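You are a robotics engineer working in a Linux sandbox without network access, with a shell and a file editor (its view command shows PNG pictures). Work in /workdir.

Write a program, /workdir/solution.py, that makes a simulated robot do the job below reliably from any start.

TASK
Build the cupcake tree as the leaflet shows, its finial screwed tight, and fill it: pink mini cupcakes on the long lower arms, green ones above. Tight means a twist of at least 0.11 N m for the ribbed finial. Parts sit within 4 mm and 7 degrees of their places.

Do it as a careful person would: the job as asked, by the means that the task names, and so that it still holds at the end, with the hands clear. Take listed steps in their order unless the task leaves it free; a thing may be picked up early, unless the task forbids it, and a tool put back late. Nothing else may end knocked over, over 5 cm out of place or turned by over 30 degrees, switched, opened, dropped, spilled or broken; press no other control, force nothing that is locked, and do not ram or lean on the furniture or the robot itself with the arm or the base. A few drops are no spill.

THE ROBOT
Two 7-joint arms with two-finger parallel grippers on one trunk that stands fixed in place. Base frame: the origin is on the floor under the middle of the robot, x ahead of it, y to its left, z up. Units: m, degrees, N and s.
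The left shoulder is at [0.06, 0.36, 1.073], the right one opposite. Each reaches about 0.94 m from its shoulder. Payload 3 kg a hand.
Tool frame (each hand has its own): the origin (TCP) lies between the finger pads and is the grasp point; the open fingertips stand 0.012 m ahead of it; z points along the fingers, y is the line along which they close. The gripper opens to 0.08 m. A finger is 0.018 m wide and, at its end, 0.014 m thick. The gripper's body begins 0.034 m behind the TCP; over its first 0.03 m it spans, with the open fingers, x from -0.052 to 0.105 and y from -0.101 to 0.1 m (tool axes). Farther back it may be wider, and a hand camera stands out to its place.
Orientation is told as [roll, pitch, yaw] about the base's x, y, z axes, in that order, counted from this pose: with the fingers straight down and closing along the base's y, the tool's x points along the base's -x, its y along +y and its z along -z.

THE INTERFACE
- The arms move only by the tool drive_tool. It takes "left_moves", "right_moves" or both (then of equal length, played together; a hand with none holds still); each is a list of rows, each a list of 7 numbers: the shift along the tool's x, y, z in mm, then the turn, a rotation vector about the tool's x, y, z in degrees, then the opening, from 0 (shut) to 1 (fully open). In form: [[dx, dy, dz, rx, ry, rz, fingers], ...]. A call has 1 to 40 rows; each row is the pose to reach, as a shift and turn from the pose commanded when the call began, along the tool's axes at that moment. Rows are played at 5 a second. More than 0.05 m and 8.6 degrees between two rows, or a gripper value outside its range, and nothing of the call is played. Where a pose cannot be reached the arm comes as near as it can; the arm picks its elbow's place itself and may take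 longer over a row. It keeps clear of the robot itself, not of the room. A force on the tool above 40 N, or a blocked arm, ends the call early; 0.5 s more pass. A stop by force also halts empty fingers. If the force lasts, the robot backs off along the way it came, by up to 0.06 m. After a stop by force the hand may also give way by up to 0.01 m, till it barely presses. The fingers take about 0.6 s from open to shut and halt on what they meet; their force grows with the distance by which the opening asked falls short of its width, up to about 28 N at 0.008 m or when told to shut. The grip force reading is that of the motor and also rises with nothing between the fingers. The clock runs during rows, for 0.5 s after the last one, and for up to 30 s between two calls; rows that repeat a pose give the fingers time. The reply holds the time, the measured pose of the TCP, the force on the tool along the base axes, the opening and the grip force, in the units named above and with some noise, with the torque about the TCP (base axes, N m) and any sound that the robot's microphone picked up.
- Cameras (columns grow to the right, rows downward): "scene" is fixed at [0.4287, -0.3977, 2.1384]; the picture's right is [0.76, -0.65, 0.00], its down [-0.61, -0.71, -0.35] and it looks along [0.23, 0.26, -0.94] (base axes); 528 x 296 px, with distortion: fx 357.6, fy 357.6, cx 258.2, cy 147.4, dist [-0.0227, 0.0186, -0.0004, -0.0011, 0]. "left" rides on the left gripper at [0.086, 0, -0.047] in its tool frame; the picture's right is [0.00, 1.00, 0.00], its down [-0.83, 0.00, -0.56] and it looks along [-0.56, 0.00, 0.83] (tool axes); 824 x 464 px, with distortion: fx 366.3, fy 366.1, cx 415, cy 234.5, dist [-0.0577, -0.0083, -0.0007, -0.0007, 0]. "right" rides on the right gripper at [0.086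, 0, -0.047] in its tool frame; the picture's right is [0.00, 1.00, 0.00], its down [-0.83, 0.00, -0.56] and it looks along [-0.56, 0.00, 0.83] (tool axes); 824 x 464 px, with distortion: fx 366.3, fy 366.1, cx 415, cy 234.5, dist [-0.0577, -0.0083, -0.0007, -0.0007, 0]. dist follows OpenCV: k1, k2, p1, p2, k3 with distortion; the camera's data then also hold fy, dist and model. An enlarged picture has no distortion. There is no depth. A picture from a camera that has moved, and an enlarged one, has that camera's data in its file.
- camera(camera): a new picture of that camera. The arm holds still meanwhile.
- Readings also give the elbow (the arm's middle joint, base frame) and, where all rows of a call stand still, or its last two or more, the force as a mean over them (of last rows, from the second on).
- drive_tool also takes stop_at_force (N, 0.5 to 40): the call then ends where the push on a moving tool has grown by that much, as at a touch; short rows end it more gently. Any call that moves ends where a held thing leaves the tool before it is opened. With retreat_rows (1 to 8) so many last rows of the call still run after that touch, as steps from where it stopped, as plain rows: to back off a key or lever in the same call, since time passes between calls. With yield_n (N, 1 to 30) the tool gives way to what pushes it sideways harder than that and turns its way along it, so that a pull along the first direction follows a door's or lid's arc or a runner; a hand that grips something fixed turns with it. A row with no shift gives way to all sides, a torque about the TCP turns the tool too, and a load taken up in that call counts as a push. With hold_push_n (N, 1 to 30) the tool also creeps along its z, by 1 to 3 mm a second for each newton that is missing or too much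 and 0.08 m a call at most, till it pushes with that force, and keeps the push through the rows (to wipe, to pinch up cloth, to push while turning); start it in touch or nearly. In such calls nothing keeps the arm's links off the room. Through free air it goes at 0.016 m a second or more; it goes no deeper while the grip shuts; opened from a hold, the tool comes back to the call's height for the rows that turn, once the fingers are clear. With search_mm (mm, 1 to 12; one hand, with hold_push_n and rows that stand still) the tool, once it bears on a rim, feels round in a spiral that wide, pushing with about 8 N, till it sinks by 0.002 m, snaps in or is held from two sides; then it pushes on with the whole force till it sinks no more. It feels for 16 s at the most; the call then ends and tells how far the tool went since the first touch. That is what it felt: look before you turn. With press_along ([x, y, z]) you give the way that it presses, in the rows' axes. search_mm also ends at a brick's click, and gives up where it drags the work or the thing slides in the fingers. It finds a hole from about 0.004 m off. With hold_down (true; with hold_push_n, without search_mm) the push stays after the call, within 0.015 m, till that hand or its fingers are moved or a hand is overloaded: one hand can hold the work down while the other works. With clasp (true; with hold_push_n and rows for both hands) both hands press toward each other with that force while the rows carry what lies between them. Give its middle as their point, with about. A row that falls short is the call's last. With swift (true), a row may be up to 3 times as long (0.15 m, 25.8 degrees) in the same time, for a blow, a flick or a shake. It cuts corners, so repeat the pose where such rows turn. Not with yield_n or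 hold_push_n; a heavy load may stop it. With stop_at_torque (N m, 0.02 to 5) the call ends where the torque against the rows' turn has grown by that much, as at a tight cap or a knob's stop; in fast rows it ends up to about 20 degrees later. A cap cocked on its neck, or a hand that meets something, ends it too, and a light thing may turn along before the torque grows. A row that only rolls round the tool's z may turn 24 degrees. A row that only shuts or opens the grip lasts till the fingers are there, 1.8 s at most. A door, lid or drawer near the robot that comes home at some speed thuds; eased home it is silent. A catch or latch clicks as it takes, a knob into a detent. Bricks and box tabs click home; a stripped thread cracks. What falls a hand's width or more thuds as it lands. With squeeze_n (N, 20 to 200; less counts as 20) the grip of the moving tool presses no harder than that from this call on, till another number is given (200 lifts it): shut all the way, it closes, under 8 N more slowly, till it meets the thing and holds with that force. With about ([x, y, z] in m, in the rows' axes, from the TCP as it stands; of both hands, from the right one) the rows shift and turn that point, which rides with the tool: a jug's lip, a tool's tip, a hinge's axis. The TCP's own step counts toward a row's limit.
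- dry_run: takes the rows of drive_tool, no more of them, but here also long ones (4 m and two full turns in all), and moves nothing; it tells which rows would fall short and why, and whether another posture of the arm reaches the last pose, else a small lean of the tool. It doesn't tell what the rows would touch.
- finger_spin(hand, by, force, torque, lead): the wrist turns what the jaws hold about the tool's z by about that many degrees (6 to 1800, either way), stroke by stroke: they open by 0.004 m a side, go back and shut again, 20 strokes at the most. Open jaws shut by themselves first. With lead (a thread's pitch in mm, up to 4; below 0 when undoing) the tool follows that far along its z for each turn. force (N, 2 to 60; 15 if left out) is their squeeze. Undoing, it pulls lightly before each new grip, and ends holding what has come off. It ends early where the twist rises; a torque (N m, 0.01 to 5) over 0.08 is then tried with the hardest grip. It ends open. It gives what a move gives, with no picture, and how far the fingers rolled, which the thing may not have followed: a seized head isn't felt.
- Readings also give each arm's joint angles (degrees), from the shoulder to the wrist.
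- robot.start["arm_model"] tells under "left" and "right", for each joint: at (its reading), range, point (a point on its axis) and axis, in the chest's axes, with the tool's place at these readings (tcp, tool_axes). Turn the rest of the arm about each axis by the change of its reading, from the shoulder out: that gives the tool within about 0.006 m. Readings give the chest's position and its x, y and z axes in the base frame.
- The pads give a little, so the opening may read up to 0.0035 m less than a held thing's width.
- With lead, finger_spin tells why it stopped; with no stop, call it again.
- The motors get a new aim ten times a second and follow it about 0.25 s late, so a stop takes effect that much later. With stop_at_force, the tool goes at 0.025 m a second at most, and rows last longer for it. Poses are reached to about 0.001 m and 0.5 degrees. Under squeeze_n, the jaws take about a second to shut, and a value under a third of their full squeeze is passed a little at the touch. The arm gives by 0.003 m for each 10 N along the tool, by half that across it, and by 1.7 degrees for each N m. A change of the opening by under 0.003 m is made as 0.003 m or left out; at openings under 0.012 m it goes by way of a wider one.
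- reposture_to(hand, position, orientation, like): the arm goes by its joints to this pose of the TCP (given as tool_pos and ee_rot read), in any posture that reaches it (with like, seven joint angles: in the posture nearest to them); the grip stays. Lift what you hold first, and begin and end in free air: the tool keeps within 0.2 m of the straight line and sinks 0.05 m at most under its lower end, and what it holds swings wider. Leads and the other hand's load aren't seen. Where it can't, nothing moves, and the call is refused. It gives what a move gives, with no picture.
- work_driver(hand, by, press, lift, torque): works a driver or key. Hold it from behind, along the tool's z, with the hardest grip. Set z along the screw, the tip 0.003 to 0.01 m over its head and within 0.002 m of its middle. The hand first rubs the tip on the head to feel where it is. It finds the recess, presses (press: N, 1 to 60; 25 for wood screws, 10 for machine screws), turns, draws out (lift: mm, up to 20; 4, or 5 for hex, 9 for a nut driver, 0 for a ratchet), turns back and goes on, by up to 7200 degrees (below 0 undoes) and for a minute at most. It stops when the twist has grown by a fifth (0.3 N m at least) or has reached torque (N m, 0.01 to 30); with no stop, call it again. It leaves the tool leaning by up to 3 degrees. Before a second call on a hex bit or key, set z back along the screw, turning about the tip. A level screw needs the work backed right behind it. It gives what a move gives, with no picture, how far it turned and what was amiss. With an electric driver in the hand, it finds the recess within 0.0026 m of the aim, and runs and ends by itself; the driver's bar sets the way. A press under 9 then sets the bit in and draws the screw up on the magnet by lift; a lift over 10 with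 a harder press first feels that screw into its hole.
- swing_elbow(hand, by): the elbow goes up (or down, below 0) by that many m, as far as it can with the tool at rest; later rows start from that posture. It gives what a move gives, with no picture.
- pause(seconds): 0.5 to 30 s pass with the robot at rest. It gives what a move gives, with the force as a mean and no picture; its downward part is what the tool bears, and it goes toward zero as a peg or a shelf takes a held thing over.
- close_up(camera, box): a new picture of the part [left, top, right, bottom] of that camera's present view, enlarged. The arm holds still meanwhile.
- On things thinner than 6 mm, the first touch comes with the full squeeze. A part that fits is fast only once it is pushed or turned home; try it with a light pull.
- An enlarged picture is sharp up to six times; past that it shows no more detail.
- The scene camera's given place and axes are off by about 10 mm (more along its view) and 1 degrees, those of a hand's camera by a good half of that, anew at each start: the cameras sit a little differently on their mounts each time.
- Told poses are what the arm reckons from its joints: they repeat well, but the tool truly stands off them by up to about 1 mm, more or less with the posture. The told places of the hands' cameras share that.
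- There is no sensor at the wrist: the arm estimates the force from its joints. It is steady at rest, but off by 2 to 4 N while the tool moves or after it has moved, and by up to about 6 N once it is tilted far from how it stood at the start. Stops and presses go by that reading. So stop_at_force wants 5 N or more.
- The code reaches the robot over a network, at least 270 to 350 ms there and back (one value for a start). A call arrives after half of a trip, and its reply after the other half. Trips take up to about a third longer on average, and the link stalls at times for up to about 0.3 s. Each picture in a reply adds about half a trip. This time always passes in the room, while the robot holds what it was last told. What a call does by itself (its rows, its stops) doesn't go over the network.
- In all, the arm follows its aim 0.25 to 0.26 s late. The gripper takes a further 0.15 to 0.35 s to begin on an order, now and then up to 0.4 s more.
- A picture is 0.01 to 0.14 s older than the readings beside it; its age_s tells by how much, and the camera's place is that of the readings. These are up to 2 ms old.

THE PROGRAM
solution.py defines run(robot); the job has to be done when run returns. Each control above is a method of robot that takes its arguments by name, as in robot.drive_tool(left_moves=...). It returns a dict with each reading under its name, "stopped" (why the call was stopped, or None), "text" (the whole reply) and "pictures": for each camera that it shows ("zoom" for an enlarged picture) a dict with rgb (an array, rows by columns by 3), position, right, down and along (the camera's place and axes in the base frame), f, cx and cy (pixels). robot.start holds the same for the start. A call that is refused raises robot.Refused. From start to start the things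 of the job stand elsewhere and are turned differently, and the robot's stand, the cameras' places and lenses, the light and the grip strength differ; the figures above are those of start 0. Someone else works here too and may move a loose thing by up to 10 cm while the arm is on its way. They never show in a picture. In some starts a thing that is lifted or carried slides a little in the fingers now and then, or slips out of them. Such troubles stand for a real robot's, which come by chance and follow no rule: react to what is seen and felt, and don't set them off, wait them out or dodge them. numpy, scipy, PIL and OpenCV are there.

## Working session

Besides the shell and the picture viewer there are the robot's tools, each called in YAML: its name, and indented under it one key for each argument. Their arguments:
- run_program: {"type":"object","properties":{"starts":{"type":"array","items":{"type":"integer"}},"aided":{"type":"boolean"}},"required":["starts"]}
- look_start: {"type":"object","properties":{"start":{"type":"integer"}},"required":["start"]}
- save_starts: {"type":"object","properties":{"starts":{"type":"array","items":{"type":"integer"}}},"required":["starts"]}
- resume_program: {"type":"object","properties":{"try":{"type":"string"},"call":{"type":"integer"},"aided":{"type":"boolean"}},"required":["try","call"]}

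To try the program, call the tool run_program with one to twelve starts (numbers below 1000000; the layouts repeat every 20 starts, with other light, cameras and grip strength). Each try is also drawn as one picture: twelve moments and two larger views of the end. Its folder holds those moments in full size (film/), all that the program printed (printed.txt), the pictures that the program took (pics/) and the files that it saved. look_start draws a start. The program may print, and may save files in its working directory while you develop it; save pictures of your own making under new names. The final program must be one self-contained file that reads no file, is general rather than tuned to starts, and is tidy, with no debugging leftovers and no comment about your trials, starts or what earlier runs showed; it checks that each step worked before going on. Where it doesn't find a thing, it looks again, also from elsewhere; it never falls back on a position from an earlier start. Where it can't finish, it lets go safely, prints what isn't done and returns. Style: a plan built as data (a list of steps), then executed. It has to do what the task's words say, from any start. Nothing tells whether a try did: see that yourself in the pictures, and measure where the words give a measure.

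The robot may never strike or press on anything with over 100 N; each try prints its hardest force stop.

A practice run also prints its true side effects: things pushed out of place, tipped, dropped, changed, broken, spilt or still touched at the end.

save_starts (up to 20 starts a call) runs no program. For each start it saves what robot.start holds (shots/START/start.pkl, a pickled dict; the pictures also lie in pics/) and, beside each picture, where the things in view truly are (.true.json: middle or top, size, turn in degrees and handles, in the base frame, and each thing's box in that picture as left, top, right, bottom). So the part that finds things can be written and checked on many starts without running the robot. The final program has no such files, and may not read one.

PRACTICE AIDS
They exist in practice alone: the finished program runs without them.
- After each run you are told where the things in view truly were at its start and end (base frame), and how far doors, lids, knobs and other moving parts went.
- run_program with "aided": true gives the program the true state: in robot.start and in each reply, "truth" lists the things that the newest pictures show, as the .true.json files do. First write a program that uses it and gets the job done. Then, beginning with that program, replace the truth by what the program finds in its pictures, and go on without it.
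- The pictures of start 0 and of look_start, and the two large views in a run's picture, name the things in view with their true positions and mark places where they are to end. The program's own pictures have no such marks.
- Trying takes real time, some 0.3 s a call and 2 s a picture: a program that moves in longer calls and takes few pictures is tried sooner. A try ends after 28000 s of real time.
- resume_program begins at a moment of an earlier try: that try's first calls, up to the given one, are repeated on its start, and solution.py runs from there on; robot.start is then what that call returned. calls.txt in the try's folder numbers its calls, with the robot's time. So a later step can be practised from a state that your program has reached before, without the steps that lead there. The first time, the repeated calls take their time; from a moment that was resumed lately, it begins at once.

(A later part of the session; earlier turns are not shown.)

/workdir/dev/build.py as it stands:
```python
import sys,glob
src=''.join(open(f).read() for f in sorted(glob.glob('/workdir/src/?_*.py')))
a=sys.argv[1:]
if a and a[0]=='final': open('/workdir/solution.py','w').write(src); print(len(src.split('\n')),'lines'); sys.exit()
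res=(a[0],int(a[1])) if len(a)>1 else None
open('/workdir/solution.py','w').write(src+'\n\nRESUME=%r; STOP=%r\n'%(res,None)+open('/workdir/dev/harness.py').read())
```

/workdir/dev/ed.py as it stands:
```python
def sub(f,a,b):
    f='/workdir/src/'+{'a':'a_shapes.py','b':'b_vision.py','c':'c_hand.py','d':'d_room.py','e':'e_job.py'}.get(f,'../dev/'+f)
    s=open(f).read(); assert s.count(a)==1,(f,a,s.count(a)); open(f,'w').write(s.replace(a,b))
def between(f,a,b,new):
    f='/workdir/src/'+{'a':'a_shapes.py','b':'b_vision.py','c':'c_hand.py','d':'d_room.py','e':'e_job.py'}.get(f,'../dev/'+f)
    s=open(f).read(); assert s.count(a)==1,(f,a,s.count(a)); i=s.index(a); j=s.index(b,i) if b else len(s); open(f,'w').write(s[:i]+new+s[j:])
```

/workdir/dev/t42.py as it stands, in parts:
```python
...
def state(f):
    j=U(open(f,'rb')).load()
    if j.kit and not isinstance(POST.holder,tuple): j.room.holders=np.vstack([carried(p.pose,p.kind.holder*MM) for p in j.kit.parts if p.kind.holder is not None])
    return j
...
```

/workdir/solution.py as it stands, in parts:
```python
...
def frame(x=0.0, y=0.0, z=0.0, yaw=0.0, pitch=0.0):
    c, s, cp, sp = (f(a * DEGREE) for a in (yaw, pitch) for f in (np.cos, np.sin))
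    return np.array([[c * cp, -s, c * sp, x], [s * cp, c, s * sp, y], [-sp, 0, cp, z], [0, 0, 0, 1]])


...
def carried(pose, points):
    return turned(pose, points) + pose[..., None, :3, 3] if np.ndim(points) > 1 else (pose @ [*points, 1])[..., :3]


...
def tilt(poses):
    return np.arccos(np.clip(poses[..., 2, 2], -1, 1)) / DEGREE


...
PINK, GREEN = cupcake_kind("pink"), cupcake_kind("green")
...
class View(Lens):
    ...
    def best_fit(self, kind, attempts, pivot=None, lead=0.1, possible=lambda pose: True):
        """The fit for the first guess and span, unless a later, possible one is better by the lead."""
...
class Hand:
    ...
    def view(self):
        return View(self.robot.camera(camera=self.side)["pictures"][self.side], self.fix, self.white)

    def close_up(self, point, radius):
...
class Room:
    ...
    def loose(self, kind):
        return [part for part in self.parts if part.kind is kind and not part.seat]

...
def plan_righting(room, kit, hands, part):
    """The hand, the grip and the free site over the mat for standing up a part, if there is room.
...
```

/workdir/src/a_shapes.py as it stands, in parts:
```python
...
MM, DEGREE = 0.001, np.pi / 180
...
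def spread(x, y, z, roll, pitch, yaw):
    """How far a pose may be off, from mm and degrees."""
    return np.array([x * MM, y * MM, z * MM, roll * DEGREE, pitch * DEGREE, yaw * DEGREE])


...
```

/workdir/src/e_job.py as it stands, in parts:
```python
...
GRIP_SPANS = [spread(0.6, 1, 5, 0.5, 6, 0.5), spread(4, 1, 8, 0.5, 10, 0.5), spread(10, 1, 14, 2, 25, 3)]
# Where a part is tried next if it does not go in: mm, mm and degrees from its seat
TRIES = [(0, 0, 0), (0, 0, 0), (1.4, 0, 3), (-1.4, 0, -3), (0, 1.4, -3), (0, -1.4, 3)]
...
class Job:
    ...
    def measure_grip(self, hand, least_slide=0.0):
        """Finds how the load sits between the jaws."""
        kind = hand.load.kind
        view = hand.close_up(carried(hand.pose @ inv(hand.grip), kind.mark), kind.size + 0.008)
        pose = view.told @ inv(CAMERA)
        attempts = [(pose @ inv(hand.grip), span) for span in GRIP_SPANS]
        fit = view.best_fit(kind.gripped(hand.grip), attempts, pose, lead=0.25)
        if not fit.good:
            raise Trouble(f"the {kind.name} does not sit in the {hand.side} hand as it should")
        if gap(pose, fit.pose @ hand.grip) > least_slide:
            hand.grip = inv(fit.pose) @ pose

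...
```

```bash
cd /workdir/dev; cat > /tmp/e.py <<'EOF'
from ed import *
sub('e', """        attempts = [(pose @ inv(hand.grip), span) for span in GRIP_SPANS]
""", """        steep = abs(hand.grip[2, 0]) > np.sin(STEEP_LEAN * DEGREE)
        attempts = [(pose @ inv(hand.grip), span) for span in [STEEP_GRIP_SPAN] * bool(steep) + GRIP_SPANS]
""")
sub('e', """# Where a part is tried next""", """STEEP_LEAN = 22  # from this lean of the hand on, its camera hardly tells how the load is pitched
STEEP_GRIP_SPAN = spread(0.6, 1, 5, 0.5, 0.3, 0.5)
# Where a part is tried next""")
EOF
PYTHONPATH=. python3 /tmp/e.py; python3 build.py final; awk 'length>120 {print FILENAME": "FNR}' ../src/*.py; grep -n "measure_grip" ../src/*.py; grep -n "grips(" ../src/a_shapes.py; cat t42.py; cat t64.py | head -30; ls ../runs | tail -30; grep -l "find_fallen" *.py
```

```text
1745 lines
../src/e_job.py: 98
../src/e_job.py:147:    def measure_grip(self, hand, least_slide=0.0):
../src/e_job.py:224:            self.measure_grip(hand)
../src/e_job.py:343:        self.measure_grip(hand, least_slide=0.005)
174:def grips(point, yaws, pitches):
261:                     for grip in grips((0, 0, 0), (0, 180), range(-35, 36, 5))]
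301:    mark=(0, 0, 40), size=0.03, symmetry=60, grips=grips((0, 0, 30), range(0, 360, 10), (0, -8, -14)),
312:    mark=(0, 0, 30), size=0.2, symmetry=60, grips=grips((0, 0, 182), range(30, 390, 60), (0, -8, -15)),
322:    mark=(0, 0, 80), size=0.036, symmetry=120, grips=grips((0, 0, 79), range(0, 360, 5), (0,)),
352:                grips=np.r_[grips(hold, [0], leans), grips(hold, [180], -np.array(leans))], holder=rack,
353:                more_grips=np.vstack([grips((x, 0, height - 2), (0, 180), range(-35, 36, 5)) for x in holds]),
367:    mark=(0, 0, 22), size=0.026, symmetry=15, grips=grips((0, 0, 27), range(0, 360, 15), (0,)),
368:    more_grips=grips((0, 0, 25), range(0, 360, 15), range(-30, 31, 10)), opening=0.046, width=0.028,
379:                grips=grips((0, 0, 24.5), range(0, 360, 5), (0, 8, -8, 15)), opening=0.056, width=0.0427, soft=True,
380:                more_grips=grips((0, 0, 25.5), range(0, 360, 10), range(-24, 25, 8)), tilts=(0, 30, 74, 107, 130),
from lib import *
import pickle,sys
K={k.name:k for k in KIT}
class U(pickle.Unpickler):
    def persistent_load(s,p): return K[p[1]] if p[0]=='kind' else None if p[0]=='robot' else globals()[p[1]]
def state(f):
    j=U(open(f,'rb')).load()
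    if j.kit and not isinstance(POST.holder,tuple): j.room.holders=np.vstack([carried(p.pose,p.kind.holder*MM) for p in j.kit.parts if p.kind.holder is not None])
    return j
if __name__=='__main__':
  for f in sorted(glob.glob('../runs/048_start3[57]/state*.pk'),key=lambda f:(f.split('/')[2],int(f.split('state')[1][:-3]))):
    j=state(f); step=next(s for s in PLAN if j.to_do(s))
    if not step.base: 
        foot,=j.room.loose(FOOT); a,b=choose_site(j.room,j.hands,foot); print('site',(b[:2,3]*1e3).round(),heading(b).round()); continue
    m=next_move(j.room,j.hands,step,step.kind.grips)
    print(f[12:],step.name,'%.1f'%(m.margin*1e3),m.hand.side,m.part.seat,m.seat,(m.part.mark*1e3).round(),heading(m.grip).round(),tilt(m.grip).round())
from t61 import *
for n,j,kind,views,truth in allcases():
    r=find_fallen_arm(views,kind,j.room.floor,j.room.parts); p=r[0]; b=bank(p.pose); p.pose=kind.squared(p.pose); j.room.parts.append(p)
    if not p.lies: continue
    t=time.time(); r=plan_righting(j.room,j.kit,j.hands,p)
    print(n,'bank %.0f'%b,'%.1fs'%(time.time()-t),r and (r[0].side,'grip',(r[1][:3,3]*1e3).round(),'hand tilt',tilt(p.pose@r[1]).round(),'ease',j.room.ease(r[0],p,p.pose@r[1][None])*1e3,'site',(r[2][:3,3]*1e3).round(),'course %.0f bank %.0f tilt %.0f'%(course(r[2]),bank(r[2]),tilt(r[2])),'hand tilt',tilt(r[2]@r[1]).round(),'drop %.0f'%((carried(r[2],kind.hull)[:,2].min()-j.room.floor)*1e3)))
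048_start38
048_start39
048_start40
048_start41
048_start42
049_start39
050_start40
051_start40
052_start40
053_start39
054_start40
055_start40
056_start3
056_start8
057_start3
057_start8
058_start3
058_start8
059_start43
059_start44
059_start45
059_start46
059_start47
059_start48
060_start44
061_start3
061_start8
062_start3
062_start8
063_start44
harness.py
t15.py
t27.py
t60.py
t63.py
t64.py
```

```bash
cd /workdir/dev; sed -n 96,99p ../src/e_job.py; cat t27.py; cat t15.py | head -30; grep -l plan_righting *.py; cat lib.py | head -30
```

```text
                attempts = [(part.pose, span) for span in spans] + ([] if part.seat else kind.upsets(part.pose))
                radius = max(kind.size, kind.mark[0] if part.lies else 0) + 0.004
                fit = hand.close_up(part.mark, radius).best_fit(kind, attempts, possible=partial(self.room.admits, part))
                if not fit.good:
from t8 import *
job=state('036_start17',342); L,R=job.hands
def views(run,nums):
    out=[]
    for f in sorted(glob.glob('../runs/%s/pics/*.png'%run)):
        n,side=f.split('/')[-1][:-4].split('_')
        if nums[0]<=int(n)<=nums[1] and side in('left','right'): h=L if side=='left' else R; out.append(View(picture(f),h.fix,h.white))
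    return out
if __name__=='__main__':
  for run,nums,kind,others in(('035_start17',(697,712),GREEN,[(.731,-.274),(.734,-.345)]),):
    V=views(run,nums); known=[p for p in job.room.parts if p.seat]+[Part(GREEN,frame(*o,.75)) for o in others]+[Part(PINK,s) for _,s in job.room.seats(PLAN[7])]
    t=time.time(); print(len(V),[(p.mark*1000,tilt(p.pose),heading(p.pose)) for p in find_fallen(V,kind,.75,known)],time.time()-t)
from t14 import *
for run in sys.argv[1:]:
    D=[load(f) for f in sorted(glob.glob('../runs/%s/*look.pkl'%run))]; P=truth_parts(D)
    V=[View(d['pic'],d['fix'],d['white']) for d in D]; fl=D[0]['floor']
    if 0: print(run,'confirmed by view:',[(p.kind.name[:3],t['tilt'],''.join(str(i) for i,v in enumerate(V[:4]) if v.shows(p))) for p,t in P])
    for p,t in P:
        if p.kind.tilts and t['tilt']>8:
            known=[q for q,_ in P if q is not p]; t0=time.time()
            f=find_fallen(V,p.kind,fl,known)
            print(run,p.kind.name,t['tilt'],t['yaw'],'true %.2f'%np.mean([w.colour_scores(p.kind,p.pose).prod() for w in V]),'%.0fs'%(time.time()-t0),[((f.mark-p.mark)*1000,Rotation.from_matrix(f.pose[:3,:3]).as_euler('ZYX',True)) for f in f])
    for k in(LONG_ARM,SHORT_ARM): print('none missing',len(find_fallen(V,k,fl,[q for q,_ in P])))
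t24.py
t32.py
t44.py
t53.py
t64.py
import sys,glob,pickle,time
def source(parts='abcdef'):
    return ''.join(open(f).read() for f in sorted(glob.glob('/workdir/src/?_*.py')) if f.split('/')[-1][0] in parts)
exec(compile(source('abcdef'),'solution','exec'))
np.set_printoptions(precision=2,suppress=True,linewidth=170)
def overlay(v,kind,pose,im=None,edges=None):
    im=np.clip(v.image,0,255).astype(np.uint8).copy() if im is None else im
    kind=kind.seen_in(pose); e=kind.edges[kind.edges[:,2]>=kind.sunk-1e-6] if edges is None else edges
    e=v.showing(e,pose); px,ac=v.trace(e,pose); t,ok=v.nearest_edges(px,ac,3)
    tol=max(1.0,0.25*MM*v.scale(carried(pose,kind.mark)))
    for p,q,o in zip(px,t,ok):
        if abs(p).max()<2000: cv2.circle(im,(int(p[0]*16),int(p[1]*16)),18,(0,255,0) if o>0.3 and norm(p-q)<tol else (255,0,0),-1,cv2.LINE_AA,4)
    return im
def kit():
    P=[Part(FOOT,frame(.795,-.05,.75,0)),Part(POST,frame(.855,-.21,.754,30)),Part(HUB,frame(.655,-.19,.75,30)),Part(HUB,frame(.743,-.19,.75,30)),Part(FINIAL,frame(.8,-.31,.75))]
    for y in(-.272,-.347,-.422): P+=[Part(PINK,frame(.655,y,.75)),Part(GREEN,frame(.73,y,.75))]
    for y in(.052,.16,.268): P+=[Part(SHORT_ARM,frame(.655,y,.78)),Part(LONG_ARM,frame(.655,y+.054,.78))]
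    return P
def load(f): return pickle.load(open(f,'rb'))
def classes(v):
    C=dict(mat=(60,80,140),pale=(255,255,255),pink=(255,0,255),green=(0,255,0),wood=(120,70,30),paper=(255,0,0),brass=(255,220,0))
    im=np.zeros(v.image.shape,np.uint8)
    for k,m in v.masks.items(): im[m]=C[k]
    return im
def picture(f):
    import json
    p=json.load(open(f[:-4]+'.json')); p['rgb']=cv2.imread(f)[...,::-1].copy(); return p
```

```bash
cd /workdir/dev; cat > /tmp/e.py <<'EOF'
from ed import *
sub('e', """                fit = hand.close_up(part.mark, radius).best_fit(kind, attempts, possible=partial(self.room.admits, part))
""", """                view = hand.close_up(part.mark, radius)
                fit = view.best_fit(kind, attempts, possible=partial(self.room.admits, part))
""")
EOF
PYTHONPATH=. python3 /tmp/e.py; python3 build.py final; cat > t70.py <<'EOF'
from t42 import *
f=sorted(glob.glob('../runs/059_start4[3-8]/state*.pk')+glob.glob('../runs/048_start35/state*.pk'),key=lambda f:(f.split('/')[2],int(f.split('state')[1][:-3])))
print(len(f))
for g in f[::-1]:
    j=state(g)
    if len(j.room.loose(GREEN))==3 and len(j.room.loose(PINK))<=1: break
print(g)
for tl in (74,107,180):
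    j=state(g)
    p=j.room.loose(GREEN)[0]
    pose=frame(*p.pose[:2,3],0,40)@frame(pitch=tl)
    pose[2,3]=j.room.floor-carried(pose,GREEN.hull)[:,2].min(); p.pose=pose
    t=time.time(); r=plan_righting(j.room,j.kit,j.hands,p)
    print(tl,p.lies,'%.1fs'%(time.time()-t),r and (r[0].side,tilt(p.pose@r[1]).round(),(r[2][:3,3]*1e3).round(),tilt(r[2]).round(),tilt(r[2]@r[1]).round()))
EOF
(timeout 50 python3 t70.py 2>&1 | tail -8) & (timeout 50 python3 t27.py 2>&1 | tail -5); wait; python3 -m pyflakes ../solution.py 2>&1 | head
```

```text
1746 lines
8 [(array([ 666.83, -474.44,  767.77]), np.float64(129.9999999983103), np.float64(-59.6573833341262))] 0.9568266868591309
18
../runs/048_start35/state335.pk
74 True 2.1s ('right', np.float64(22.0), array([ 655., -424.,  768.]), np.float64(70.0), np.float64(26.0))
107 True 1.1s ('right', np.float64(11.0), array([ 655., -424.,  768.]), np.float64(70.0), np.float64(26.0))
180 True 0.4s None
python3.13: No module named pyflakes
```

```bash
cd /workdir; cp solution.py old/solution_064.py; cp -r src old/src_064; python3 -c "
import ast;ast.parse(open('solution.py').read())"; grep -n "open(\|pickle\|RESUME" solution.py
```

```text
(no output)
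```

run_program:
  starts: [49,50,51,52,53,54,55,56,57,58]

```text
start 49: the program ran to its end; ended at 976 s after 411 calls; force stops 0; side effects: none; picture: runs/064_start49/film.png
truly, at the start (base frame, m): cupcake tree foot middle [0.795, -0.05, 0.77], turned -60.0 degrees; six-sided post middle [0.855, -0.21, 0.858], turned -90.0 degrees; arm hub middle [0.655, -0.19, 0.79], turned -90.0 degrees; long cup arm middle [0.71, 0.322, 0.778], turned 0.0 degrees; pink mini cupcake middle [0.655, -0.272, 0.774], turned -90.0 degrees; long cup arm middle [0.71, 0.214, 0.778], turned 0.0 degrees; pink mini cupcake middle [0.655, -0.347, 0.774], turned -90.0 degrees; long cup arm middle [0.71, 0.106, 0.778], turned 0.0 degrees; pink mini cupcake middle [0.655, -0.422, 0.774], turned -90.0 degrees; arm hub middle [0.743, -0.19, 0.79], turned -90.0 degrees; short cup arm middle [0.69, 0.268, 0.778], turned 0.0 degrees; green mini cupcake middle [0.73, -0.272, 0.774], turned -90.0 degrees; short cup arm middle [0.69, 0.16, 0.778], turned 0.0 degrees; green mini cupcake middle [0.73, -0.347, 0.774], turned -90.0 degrees; short cup arm middle [0.69, 0.052, 0.778], turned 0.0 degrees; green mini cupcake middle [0.73, -0.422, 0.774], turned -90.0 degrees
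truly, at the end (base frame, m): cupcake tree foot middle [0.752, -0.05, 0.77], turned -45.0 degrees; six-sided post middle [0.752, -0.05, 0.866], turned -47.0 degrees; arm hub middle [0.752, -0.05, 0.836], turned -47.0 degrees; long cup arm middle [0.678, -0.067, 0.873], turned -167.0 degrees; pink mini cupcake middle [0.829, -0.132, 0.91], turned -85.0 degrees; long cup arm middle [0.774, 0.023, 0.873], turned 73.0 degrees; pink mini cupcake middle [0.785, 0.058, 0.911], turned -166.0 degrees; long cup arm middle [0.804, -0.106, 0.873], turned -47.0 degrees; pink mini cupcake middle [0.643, -0.076, 0.911], turned -61.0 degrees; arm hub middle [0.752, -0.05, 0.916], turned -107.0 degrees; short cup arm middle [0.714, -0.009, 0.954], turned 133.0 degrees; green mini cupcake middle [0.732, -0.119, 0.991], turned -79.0 degrees; short cup arm middle [0.736, -0.104, 0.954], turned -107.0 degrees; green mini cupcake middle [0.704, 0.002, 0.992], turned -65.0 degrees; short cup arm middle [0.806, -0.037, 0.954], turned 13.0 degrees; green mini cupcake middle [0.823, -0.035, 0.991], turned -73.0 degrees
Setback: a green cupcake is not where it should be
The tree is built and filled.

start 50: the program ran to its end; ended at 969 s after 408 calls; force stops 0; side effects: none; picture: runs/064_start50/film.png
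truly, at the start (base frame, m): cupcake tree foot middle [0.795, -0.05, 0.77], turned -60.0 degrees; six-sided post middle [0.855, -0.21, 0.858], turned -90.0 degrees; arm hub middle [0.655, -0.19, 0.79], turned -90.0 degrees; long cup arm middle [0.71, 0.322, 0.778], turned 0.0 degrees; pink mini cupcake middle [0.655, -0.272, 0.774], turned -90.0 degrees; long cup arm middle [0.71, 0.214, 0.778], turned 0.0 degrees; pink mini cupcake middle [0.655, -0.347, 0.774], turned -90.0 degrees; long cup arm middle [0.71, 0.106, 0.778], turned 0.0 degrees; pink mini cupcake middle [0.655, -0.422, 0.774], turned -90.0 degrees; arm hub middle [0.743, -0.19, 0.79], turned -90.0 degrees; short cup arm middle [0.69, 0.268, 0.778], turned 0.0 degrees; green mini cupcake middle [0.73, -0.272, 0.774], turned -90.0 degrees; short cup arm middle [0.69, 0.16, 0.778], turned 0.0 degrees; green mini cupcake middle [0.73, -0.347, 0.774], turned -90.0 degrees; short cup arm middle [0.69, 0.052, 0.778], turned 0.0 degrees; green mini cupcake middle [0.73, -0.422, 0.774], turned -90.0 degrees
truly, at the end (base frame, m): cupcake tree foot middle [0.749, -0.062, 0.77], turned -41.0 degrees; six-sided post middle [0.749, -0.062, 0.866], turned -102.0 degrees; arm hub middle [0.749, -0.062, 0.836], turned -44.0 degrees; long cup arm middle [0.676, -0.083, 0.873], turned -164.0 degrees; pink mini cupcake middle [0.775, 0.046, 0.911], turned -100.0 degrees; long cup arm middle [0.767, 0.012, 0.873], turned 76.0 degrees; pink mini cupcake middle [0.831, -0.138, 0.91], turned -68.0 degrees; long cup arm middle [0.804, -0.114, 0.873], turned -44.0 degrees; pink mini cupcake middle [0.642, -0.094, 0.911], turned -64.0 degrees; arm hub middle [0.749, -0.062, 0.916], turned -104.0 degrees; short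 cup arm middle [0.709, -0.023, 0.954], turned 136.0 degrees; green mini cupcake middle [0.818, -0.041, 0.991], turned -75.0 degrees; short cup arm middle [0.735, -0.116, 0.954], turned -104.0 degrees; green mini cupcake middle [0.731, -0.131, 0.991], turned -76.0 degrees; short cup arm middle [0.803, -0.046, 0.954], turned 16.0 degrees; green mini cupcake middle [0.697, -0.01, 0.991], turned -59.0 degrees
Setback: a pink cupcake is not where it should be
The tree is built and filled.

start 51: the program ran to its end; ended at 939 s after 409 calls; force stops 0; side effects: none; picture: runs/064_start51/film.png
truly, at the start (base frame, m): cupcake tree foot middle [0.795, -0.05, 0.77], turned -60.0 degrees; six-sided post middle [0.855, -0.21, 0.858], turned -90.0 degrees; arm hub middle [0.655, -0.19, 0.79], turned -90.0 degrees; long cup arm middle [0.71, 0.322, 0.778], turned 0.0 degrees; pink mini cupcake middle [0.655, -0.272, 0.774], turned -90.0 degrees; long cup arm middle [0.71, 0.214, 0.778], turned 0.0 degrees; pink mini cupcake middle [0.655, -0.347, 0.774], turned -90.0 degrees; long cup arm middle [0.71, 0.106, 0.778], turned 0.0 degrees; pink mini cupcake middle [0.655, -0.422, 0.774], turned -90.0 degrees; arm hub middle [0.743, -0.19, 0.79], turned -90.0 degrees; short cup arm middle [0.69, 0.268, 0.778], turned 0.0 degrees; green mini cupcake middle [0.73, -0.272, 0.774], turned -90.0 degrees; short cup arm middle [0.69, 0.16, 0.778], turned 0.0 degrees; green mini cupcake middle [0.73, -0.347, 0.774], turned -90.0 degrees; short cup arm middle [0.69, 0.052, 0.778], turned 0.0 degrees; green mini cupcake middle [0.73, -0.422, 0.774], turned -90.0 degrees
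truly, at the end (base frame, m): cupcake tree foot middle [0.751, -0.06, 0.77], turned -44.0 degrees; six-sided post middle [0.751, -0.06, 0.866], turned -44.0 degrees; arm hub middle [0.751, -0.06, 0.836], turned -43.0 degrees; long cup arm middle [0.768, 0.014, 0.873], turned 77.0 degrees; pink mini cupcake middle [0.832, -0.136, 0.91], turned -82.0 degrees; long cup arm middle [0.678, -0.083, 0.873], turned -163.0 degrees; pink mini cupcake middle [0.644, -0.094, 0.911], turned -68.0 degrees; long cup arm middle [0.806, -0.112, 0.873], turned -43.0 degrees; pink mini cupcake middle [0.775, 0.049, 0.911], turned -153.0 degrees; arm hub middle [0.751, -0.06, 0.916], turned -104.0 degrees; short cup arm middle [0.711, -0.021, 0.954], turned 136.0 degrees; green mini cupcake middle [0.7, -0.009, 0.991], turned -69.0 degrees; short cup arm middle [0.737, -0.115, 0.954], turned -104.0 degrees; green mini cupcake middle [0.733, -0.13, 0.991], turned -71.0 degrees; short cup arm middle [0.804, -0.045, 0.954], turned 16.0 degrees; green mini cupcake middle [0.82, -0.041, 0.991], turned -61.0 degrees
The tree is built and filled.

start 52: the program ran to its end; ended at 982 s after 411 calls; force stops 0; side effects: none; picture: runs/064_start52/film.png
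truly, at the start (base frame, m): cupcake tree foot middle [0.795, -0.05, 0.77], turned -60.0 degrees; six-sided post middle [0.855, -0.21, 0.858], turned -90.0 degrees; arm hub middle [0.655, -0.19, 0.79], turned -90.0 degrees; long cup arm middle [0.71, 0.322, 0.778], turned 0.0 degrees; pink mini cupcake middle [0.655, -0.272, 0.774], turned -90.0 degrees; long cup arm middle [0.71, 0.214, 0.778], turned 0.0 degrees; pink mini cupcake middle [0.655, -0.347, 0.774], turned -90.0 degrees; long cup arm middle [0.71, 0.106, 0.778], turned 0.0 degrees; pink mini cupcake middle [0.655, -0.422, 0.774], turned -90.0 degrees; arm hub middle [0.743, -0.19, 0.79], turned -90.0 degrees; short cup arm middle [0.69, 0.268, 0.778], turned 0.0 degrees; green mini cupcake middle [0.73, -0.272, 0.774], turned -90.0 degrees; short cup arm middle [0.69, 0.16, 0.778], turned 0.0 degrees; green mini cupcake middle [0.73, -0.347, 0.774], turned -90.0 degrees; short cup arm middle [0.69, 0.052, 0.778], turned 0.0 degrees; green mini cupcake middle [0.73, -0.422, 0.774], turned -90.0 degrees
truly, at the end (base frame, m): cupcake tree foot middle [0.75, -0.06, 0.77], turned -40.0 degrees; six-sided post middle [0.75, -0.06, 0.866], turned -102.0 degrees; arm hub middle [0.75, -0.06, 0.836], turned -41.0 degrees; long cup arm middle [0.765, 0.014, 0.873], turned 79.0 degrees; pink mini cupcake middle [0.834, -0.134, 0.91], turned -84.0 degrees; long cup arm middle [0.678, -0.084, 0.873], turned -161.0 degrees; pink mini cupcake middle [0.645, -0.095, 0.911], turned -68.0 degrees; long cup arm middle [0.807, -0.11, 0.873], turned -41.0 degrees; pink mini cupcake middle [0.772, 0.05, 0.911], turned -164.0 degrees; arm hub middle [0.75, -0.06, 0.916], turned -102.0 degrees; short cup arm middle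 [0.708, -0.023, 0.954], turned 139.0 degrees; green mini cupcake middle [0.737, -0.13, 0.991], turned -64.0 degrees; short cup arm middle [0.739, -0.115, 0.954], turned -102.0 degrees; green mini cupcake middle [0.818, -0.037, 0.991], turned -81.0 degrees; short cup arm middle [0.803, -0.042, 0.954], turned 18.0 degrees; green mini cupcake middle [0.696, -0.012, 0.991], turned -57.0 degrees
Setback: a green cupcake is not where it should be
The tree is built and filled.

start 53: the program ran to its end; ended at 926 s after 390 calls; force stops 0; side effects: none; picture: runs/064_start53/film.png
truly, at the start (base frame, m): cupcake tree foot middle [0.795, -0.05, 0.77], turned -60.0 degrees; six-sided post middle [0.855, -0.21, 0.858], turned -90.0 degrees; arm hub middle [0.655, -0.19, 0.79], turned -90.0 degrees; long cup arm middle [0.71, 0.322, 0.778], turned 0.0 degrees; pink mini cupcake middle [0.655, -0.272, 0.774], turned -90.0 degrees; long cup arm middle [0.71, 0.214, 0.778], turned 0.0 degrees; pink mini cupcake middle [0.655, -0.347, 0.774], turned -90.0 degrees; long cup arm middle [0.71, 0.106, 0.778], turned 0.0 degrees; pink mini cupcake middle [0.655, -0.422, 0.774], turned -90.0 degrees; arm hub middle [0.743, -0.19, 0.79], turned -90.0 degrees; short cup arm middle [0.69, 0.268, 0.778], turned 0.0 degrees; green mini cupcake middle [0.73, -0.272, 0.774], turned -90.0 degrees; short cup arm middle [0.69, 0.16, 0.778], turned 0.0 degrees; green mini cupcake middle [0.73, -0.347, 0.774], turned -90.0 degrees; short cup arm middle [0.69, 0.052, 0.778], turned 0.0 degrees; green mini cupcake middle [0.73, -0.422, 0.774], turned -90.0 degrees
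truly, at the end (base frame, m): cupcake tree foot middle [0.75, -0.05, 0.77], turned -44.0 degrees; six-sided post middle [0.75, -0.05, 0.866], turned -45.0 degrees; arm hub middle [0.75, -0.05, 0.836], turned -45.0 degrees; long cup arm middle [0.769, 0.023, 0.873], turned 75.0 degrees; pink mini cupcake middle [0.829, -0.129, 0.91], turned -80.0 degrees; long cup arm middle [0.677, -0.07, 0.873], turned -165.0 degrees; pink mini cupcake middle [0.778, 0.058, 0.911], turned -170.0 degrees; long cup arm middle [0.804, -0.104, 0.873], turned -45.0 degrees; pink mini cupcake middle [0.642, -0.08, 0.911], turned -58.0 degrees; arm hub middle [0.75, -0.05, 0.916], turned -105.0 degrees; short cup arm middle [0.711, -0.01, 0.954], turned 135.0 degrees; green mini cupcake middle [0.7, 0.001, 0.992], turned -73.0 degrees; short cup arm middle [0.735, -0.104, 0.954], turned -105.0 degrees; green mini cupcake middle [0.819, -0.032, 0.991], turned -71.0 degrees; short cup arm middle [0.804, -0.036, 0.954], turned 15.0 degrees; green mini cupcake middle [0.732, -0.119, 0.991], turned -68.0 degrees
The tree is built and filled.

start 54: the program ran to its end; ended at 976 s after 416 calls; force stops 0; side effects: none; picture: runs/064_start54/film.png
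truly, at the start (base frame, m): cupcake tree foot middle [0.795, -0.05, 0.77], turned -60.0 degrees; six-sided post middle [0.855, -0.21, 0.858], turned -90.0 degrees; arm hub middle [0.655, -0.19, 0.79], turned -90.0 degrees; long cup arm middle [0.71, 0.322, 0.778], turned 0.0 degrees; pink mini cupcake middle [0.655, -0.272, 0.774], turned -90.0 degrees; long cup arm middle [0.71, 0.214, 0.778], turned 0.0 degrees; pink mini cupcake middle [0.655, -0.347, 0.774], turned -90.0 degrees; long cup arm middle [0.71, 0.106, 0.778], turned 0.0 degrees; pink mini cupcake middle [0.655, -0.422, 0.774], turned -90.0 degrees; arm hub middle [0.743, -0.19, 0.79], turned -90.0 degrees; short cup arm middle [0.69, 0.268, 0.778], turned 0.0 degrees; green mini cupcake middle [0.73, -0.272, 0.774], turned -90.0 degrees; short cup arm middle [0.69, 0.16, 0.778], turned 0.0 degrees; green mini cupcake middle [0.73, -0.347, 0.774], turned -90.0 degrees; short cup arm middle [0.69, 0.052, 0.778], turned 0.0 degrees; green mini cupcake middle [0.73, -0.422, 0.774], turned -90.0 degrees
truly, at the end (base frame, m): cupcake tree foot middle [0.752, -0.051, 0.77], turned -45.0 degrees; six-sided post middle [0.752, -0.051, 0.866], turned -105.0 degrees; arm hub middle [0.752, -0.051, 0.836], turned -45.0 degrees; long cup arm middle [0.679, -0.071, 0.873], turned -165.0 degrees; pink mini cupcake middle [0.832, -0.129, 0.91], turned -83.0 degrees; long cup arm middle [0.771, 0.023, 0.873], turned 75.0 degrees; pink mini cupcake middle [0.781, 0.058, 0.911], turned -169.0 degrees; long cup arm middle [0.806, -0.104, 0.873], turned -45.0 degrees; pink mini cupcake middle [0.644, -0.08, 0.911], turned -56.0 degrees; arm hub middle [0.752, -0.051, 0.916], turned -104.0 degrees; short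 cup arm middle [0.712, -0.012, 0.954], turned 136.0 degrees; green mini cupcake middle [0.701, 0.001, 0.991], turned -68.0 degrees; short cup arm middle [0.738, -0.105, 0.954], turned -104.0 degrees; green mini cupcake middle [0.734, -0.121, 0.991], turned -72.0 degrees; short cup arm middle [0.806, -0.035, 0.954], turned 16.0 degrees; green mini cupcake middle [0.821, -0.031, 0.992], turned -62.0 degrees
The tree is built and filled.

start 55: the program ran to its end; ended at 936 s after 405 calls; force stops 0; side effects: none; picture: runs/064_start55/film.png
truly, at the start (base frame, m): cupcake tree foot middle [0.795, -0.05, 0.77], turned -60.0 degrees; six-sided post middle [0.855, -0.21, 0.858], turned -90.0 degrees; arm hub middle [0.655, -0.19, 0.79], turned -90.0 degrees; long cup arm middle [0.71, 0.322, 0.778], turned 0.0 degrees; pink mini cupcake middle [0.655, -0.272, 0.774], turned -90.0 degrees; long cup arm middle [0.71, 0.214, 0.778], turned 0.0 degrees; pink mini cupcake middle [0.655, -0.347, 0.774], turned -90.0 degrees; long cup arm middle [0.71, 0.106, 0.778], turned 0.0 degrees; pink mini cupcake middle [0.655, -0.422, 0.774], turned -90.0 degrees; arm hub middle [0.743, -0.19, 0.79], turned -90.0 degrees; short cup arm middle [0.69, 0.268, 0.778], turned 0.0 degrees; green mini cupcake middle [0.73, -0.272, 0.774], turned -90.0 degrees; short cup arm middle [0.69, 0.16, 0.778], turned 0.0 degrees; green mini cupcake middle [0.73, -0.347, 0.774], turned -90.0 degrees; short cup arm middle [0.69, 0.052, 0.778], turned 0.0 degrees; green mini cupcake middle [0.73, -0.422, 0.774], turned -90.0 degrees
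truly, at the end (base frame, m): cupcake tree foot middle [0.75, -0.061, 0.77], turned -45.0 degrees; six-sided post middle [0.75, -0.061, 0.866], turned -46.0 degrees; arm hub middle [0.75, -0.061, 0.836], turned -46.0 degrees; long cup arm middle [0.771, 0.012, 0.873], turned 74.0 degrees; pink mini cupcake middle [0.642, -0.089, 0.911], turned -75.0 degrees; long cup arm middle [0.677, -0.08, 0.873], turned -166.0 degrees; pink mini cupcake middle [0.78, 0.046, 0.911], turned -164.0 degrees; long cup arm middle [0.803, -0.115, 0.873], turned -46.0 degrees; pink mini cupcake middle [0.829, -0.14, 0.91], turned -67.0 degrees; arm hub middle [0.75, -0.061, 0.916], turned -106.0 degrees; short cup arm middle [0.711, -0.021, 0.954], turned 134.0 degrees; green mini cupcake middle [0.731, -0.13, 0.991], turned -79.0 degrees; short cup arm middle [0.735, -0.115, 0.954], turned -106.0 degrees; green mini cupcake middle [0.82, -0.044, 0.992], turned -69.0 degrees; short cup arm middle [0.804, -0.047, 0.954], turned 14.0 degrees; green mini cupcake middle [0.7, -0.008, 0.991], turned -58.0 degrees
The tree is built and filled.

start 56: the program ran to its end; ended at 1087 s after 451 calls; force stops 1, the hardest at 40 N; side effects: none; picture: runs/064_start56/film.png
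truly, at the start (base frame, m): cupcake tree foot middle [0.795, -0.05, 0.77], turned -60.0 degrees; six-sided post middle [0.855, -0.21, 0.858], turned -90.0 degrees; arm hub middle [0.655, -0.19, 0.79], turned -90.0 degrees; long cup arm middle [0.71, 0.322, 0.778], turned 0.0 degrees; pink mini cupcake middle [0.655, -0.272, 0.774], turned -90.0 degrees; long cup arm middle [0.71, 0.214, 0.778], turned 0.0 degrees; pink mini cupcake middle [0.655, -0.347, 0.774], turned -90.0 degrees; long cup arm middle [0.71, 0.106, 0.778], turned 0.0 degrees; pink mini cupcake middle [0.655, -0.422, 0.774], turned -90.0 degrees; arm hub middle [0.743, -0.19, 0.79], turned -90.0 degrees; short cup arm middle [0.69, 0.268, 0.778], turned 0.0 degrees; green mini cupcake middle [0.73, -0.272, 0.774], turned -90.0 degrees; short cup arm middle [0.69, 0.16, 0.778], turned 0.0 degrees; green mini cupcake middle [0.73, -0.347, 0.774], turned -90.0 degrees; short cup arm middle [0.69, 0.052, 0.778], turned 0.0 degrees; green mini cupcake middle [0.73, -0.422, 0.774], turned -90.0 degrees
truly, at the end (base frame, m): cupcake tree foot middle [0.749, -0.061, 0.77], turned -41.0 degrees; six-sided post middle [0.749, -0.061, 0.866], turned -103.0 degrees; arm hub middle [0.749, -0.061, 0.836], turned -42.0 degrees; long cup arm middle [0.677, -0.085, 0.873], turned -162.0 degrees; pink mini cupcake middle [0.643, -0.096, 0.911], turned -73.0 degrees; long cup arm middle [0.765, 0.013, 0.873], turned 78.0 degrees; pink mini cupcake middle [0.832, -0.136, 0.91], turned -78.0 degrees; long cup arm middle [0.805, -0.112, 0.873], turned -42.0 degrees; pink mini cupcake middle [0.772, 0.048, 0.911], turned -163.0 degrees; arm hub middle [0.749, -0.061, 0.916], turned -103.0 degrees; short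 cup arm middle [0.708, -0.023, 0.954], turned 137.0 degrees; green mini cupcake middle [0.818, -0.039, 0.991], turned -76.0 degrees; short cup arm middle [0.737, -0.116, 0.954], turned -103.0 degrees; green mini cupcake middle [0.733, -0.131, 0.991], turned -72.0 degrees; short cup arm middle [0.802, -0.045, 0.954], turned 17.0 degrees; green mini cupcake middle [0.696, -0.012, 0.991], turned -58.0 degrees
Setback: the right hand did not get where it should: stopped in row 2 (right hand): the force on the tool passed its limit at 40 N (the readings are from after the stop); the commanded pose is now the measured one
Setback: the right hand did not get where it should: stopped in row 5 (right hand): the held thing left the tool; the commanded pose is now the measured one
The tree is built and filled.

start 57: the program ran to its end; ended at 959 s after 424 calls; force stops 0; side effects: none; picture: runs/064_start57/film.png
truly, at the start (base frame, m): cupcake tree foot middle [0.795, -0.05, 0.77], turned -60.0 degrees; six-sided post middle [0.855, -0.21, 0.858], turned -90.0 degrees; arm hub middle [0.655, -0.19, 0.79], turned -90.0 degrees; long cup arm middle [0.71, 0.322, 0.778], turned 0.0 degrees; pink mini cupcake middle [0.655, -0.272, 0.774], turned -90.0 degrees; long cup arm middle [0.71, 0.214, 0.778], turned 0.0 degrees; pink mini cupcake middle [0.655, -0.347, 0.774], turned -90.0 degrees; long cup arm middle [0.71, 0.106, 0.778], turned 0.0 degrees; pink mini cupcake middle [0.655, -0.422, 0.774], turned -90.0 degrees; arm hub middle [0.743, -0.19, 0.79], turned -90.0 degrees; short cup arm middle [0.69, 0.268, 0.778], turned 0.0 degrees; green mini cupcake middle [0.73, -0.272, 0.774], turned -90.0 degrees; short cup arm middle [0.69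, 0.16, 0.778], turned 0.0 degrees; green mini cupcake middle [0.73, -0.347, 0.774], turned -90.0 degrees; short cup arm middle [0.69, 0.052, 0.778], turned 0.0 degrees; green mini cupcake middle [0.73, -0.422, 0.774], turned -90.0 degrees
truly, at the end (base frame, m): cupcake tree foot middle [0.751, -0.061, 0.77], turned -40.0 degrees; six-sided post middle [0.751, -0.061, 0.866], turned -42.0 degrees; arm hub middle [0.751, -0.061, 0.836], turned -40.0 degrees; long cup arm middle [0.68, -0.088, 0.873], turned -160.0 degrees; pink mini cupcake middle [0.837, -0.133, 0.91], turned -83.0 degrees; long cup arm middle [0.764, 0.013, 0.873], turned 80.0 degrees; pink mini cupcake middle [0.646, -0.1, 0.911], turned -70.0 degrees; long cup arm middle [0.809, -0.11, 0.873], turned -40.0 degrees; pink mini cupcake middle [0.771, 0.049, 0.911], turned -162.0 degrees; arm hub middle [0.751, -0.061, 0.916], turned -101.0 degrees; short cup arm middle [0.709, -0.025, 0.954], turned 139.0 degrees; green mini cupcake middle [0.819, -0.038, 0.991], turned -79.0 degrees; short cup arm middle [0.74, -0.116, 0.954], turned -101.0 degrees; green mini cupcake middle [0.737, -0.131, 0.991], turned -75.0 degrees; short cup arm middle [0.804, -0.043, 0.954], turned 19.0 degrees; green mini cupcake middle [0.697, -0.013, 0.991], turned -61.0 degrees
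Setback: the left hand did not get where it should: stopped in row 5 (left hand): the held thing left the tool; the commanded pose is now the measured one
The tree is built and filled.

start 58: the program ran to its end; ended at 1115 s after 469 calls; force stops 0; side effects: none; picture: runs/064_start58/film.png
truly, at the start (base frame, m): cupcake tree foot middle [0.795, -0.05, 0.77], turned -60.0 degrees; six-sided post middle [0.855, -0.21, 0.858], turned -90.0 degrees; arm hub middle [0.655, -0.19, 0.79], turned -90.0 degrees; long cup arm middle [0.71, 0.322, 0.778], turned 0.0 degrees; pink mini cupcake middle [0.655, -0.272, 0.774], turned -90.0 degrees; long cup arm middle [0.71, 0.214, 0.778], turned 0.0 degrees; pink mini cupcake middle [0.655, -0.347, 0.774], turned -90.0 degrees; long cup arm middle [0.71, 0.106, 0.778], turned 0.0 degrees; pink mini cupcake middle [0.655, -0.422, 0.774], turned -90.0 degrees; arm hub middle [0.743, -0.19, 0.79], turned -90.0 degrees; short cup arm middle [0.69, 0.268, 0.778], turned 0.0 degrees; green mini cupcake middle [0.73, -0.272, 0.774], turned -90.0 degrees; short cup arm middle [0.69, 0.16, 0.778], turned 0.0 degrees; green mini cupcake middle [0.73, -0.347, 0.774], turned -90.0 degrees; short cup arm middle [0.69, 0.052, 0.778], turned 0.0 degrees; green mini cupcake middle [0.73, -0.422, 0.774], turned -90.0 degrees
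truly, at the end (base frame, m): cupcake tree foot middle [0.751, -0.06, 0.77], turned -40.0 degrees; six-sided post middle [0.751, -0.061, 0.866], turned -102.0 degrees; arm hub middle [0.751, -0.061, 0.836], turned -42.0 degrees; long cup arm middle [0.679, -0.085, 0.873], turned -162.0 degrees; pink mini cupcake middle [0.644, -0.096, 0.911], turned -99.0 degrees; long cup arm middle [0.766, 0.014, 0.873], turned 78.0 degrees; pink mini cupcake middle [0.773, 0.048, 0.911], turned -169.0 degrees; long cup arm middle [0.807, -0.111, 0.873], turned -42.0 degrees; pink mini cupcake middle [0.834, -0.134, 0.91], turned -80.0 degrees; arm hub middle [0.75, -0.061, 0.916], turned -102.0 degrees; short cup arm middle [0.709, -0.023, 0.954], turned 138.0 degrees; green mini cupcake middle [0.696, -0.012, 0.991], turned -72.0 degrees; short cup arm middle [0.739, -0.115, 0.954], turned -102.0 degrees; green mini cupcake middle [0.736, -0.131, 0.991], turned -75.0 degrees; short cup arm middle [0.804, -0.043, 0.954], turned 18.0 degrees; green mini cupcake middle [0.819, -0.038, 0.991], turned -64.0 degrees
Setback: the right hand did not get where it should: stopped in row 5 (right hand): the held thing left the tool; the commanded pose is now the measured one
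Setback: the long arm has slid too far in the right hand
Setback: a pink cupcake is not where it should be
The tree is built and filled.
```

```bash
cd /workdir; ls runs/064_start56 runs/064_start56/film | head -40; grep -n "force on the tool\|left the tool" runs/064_start5[678]/calls.txt | cut -c1-300; for s in 49 50 51 52 53 54 55 56 57 58; do echo $s; grep -n "finger_spin" runs/064_start$s/calls.txt | cut -c1-330; done
```

```text
runs/064_start56:
calls.txt
film
film.png
pics
printed.txt
solution.py

runs/064_start56/film:
00_0s.png
01_41s.png
02_88s.png
03_133s.png
04_188s.png
05_234s.png
06_325s.png
07_404s.png
08_561s.png
09_756s.png
10_1005s.png
11_1087s.png
49
247:247 558.8 s finger_spin
248:248 619.0 s finger_spin
249:249 665.0 s finger_spin
50
255:255 574.1 s finger_spin
256:256 639.3 s finger_spin
257:257 687.9 s finger_spin
51
255:255 557.7 s finger_spin
256:256 620.9 s finger_spin
257:257 679.0 s finger_spin
52
248:248 570.0 s finger_spin
249:249 634.6 s finger_spin
250:250 683.0 s finger_spin
53
246:246 556.5 s finger_spin
247:247 619.6 s finger_spin
248:248 678.4 s finger_spin
54
264:264 596.0 s finger_spin
265:265 659.7 s finger_spin
266:266 707.2 s finger_spin
55
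257:257 563.5 s finger_spin
258:258 628.1 s finger_spin
259:259 677.5 s finger_spin
56
299:299 691.5 s finger_spin
300:300 755.6 s finger_spin
301:301 813.9 s finger_spin
57
271:271 596.4 s finger_spin
272:272 659.8 s finger_spin
273:273 708.5 s finger_spin
58
305:305 696.0 s finger_spin
306:306 758.3 s finger_spin
307:307 805.8 s finger_spin
```

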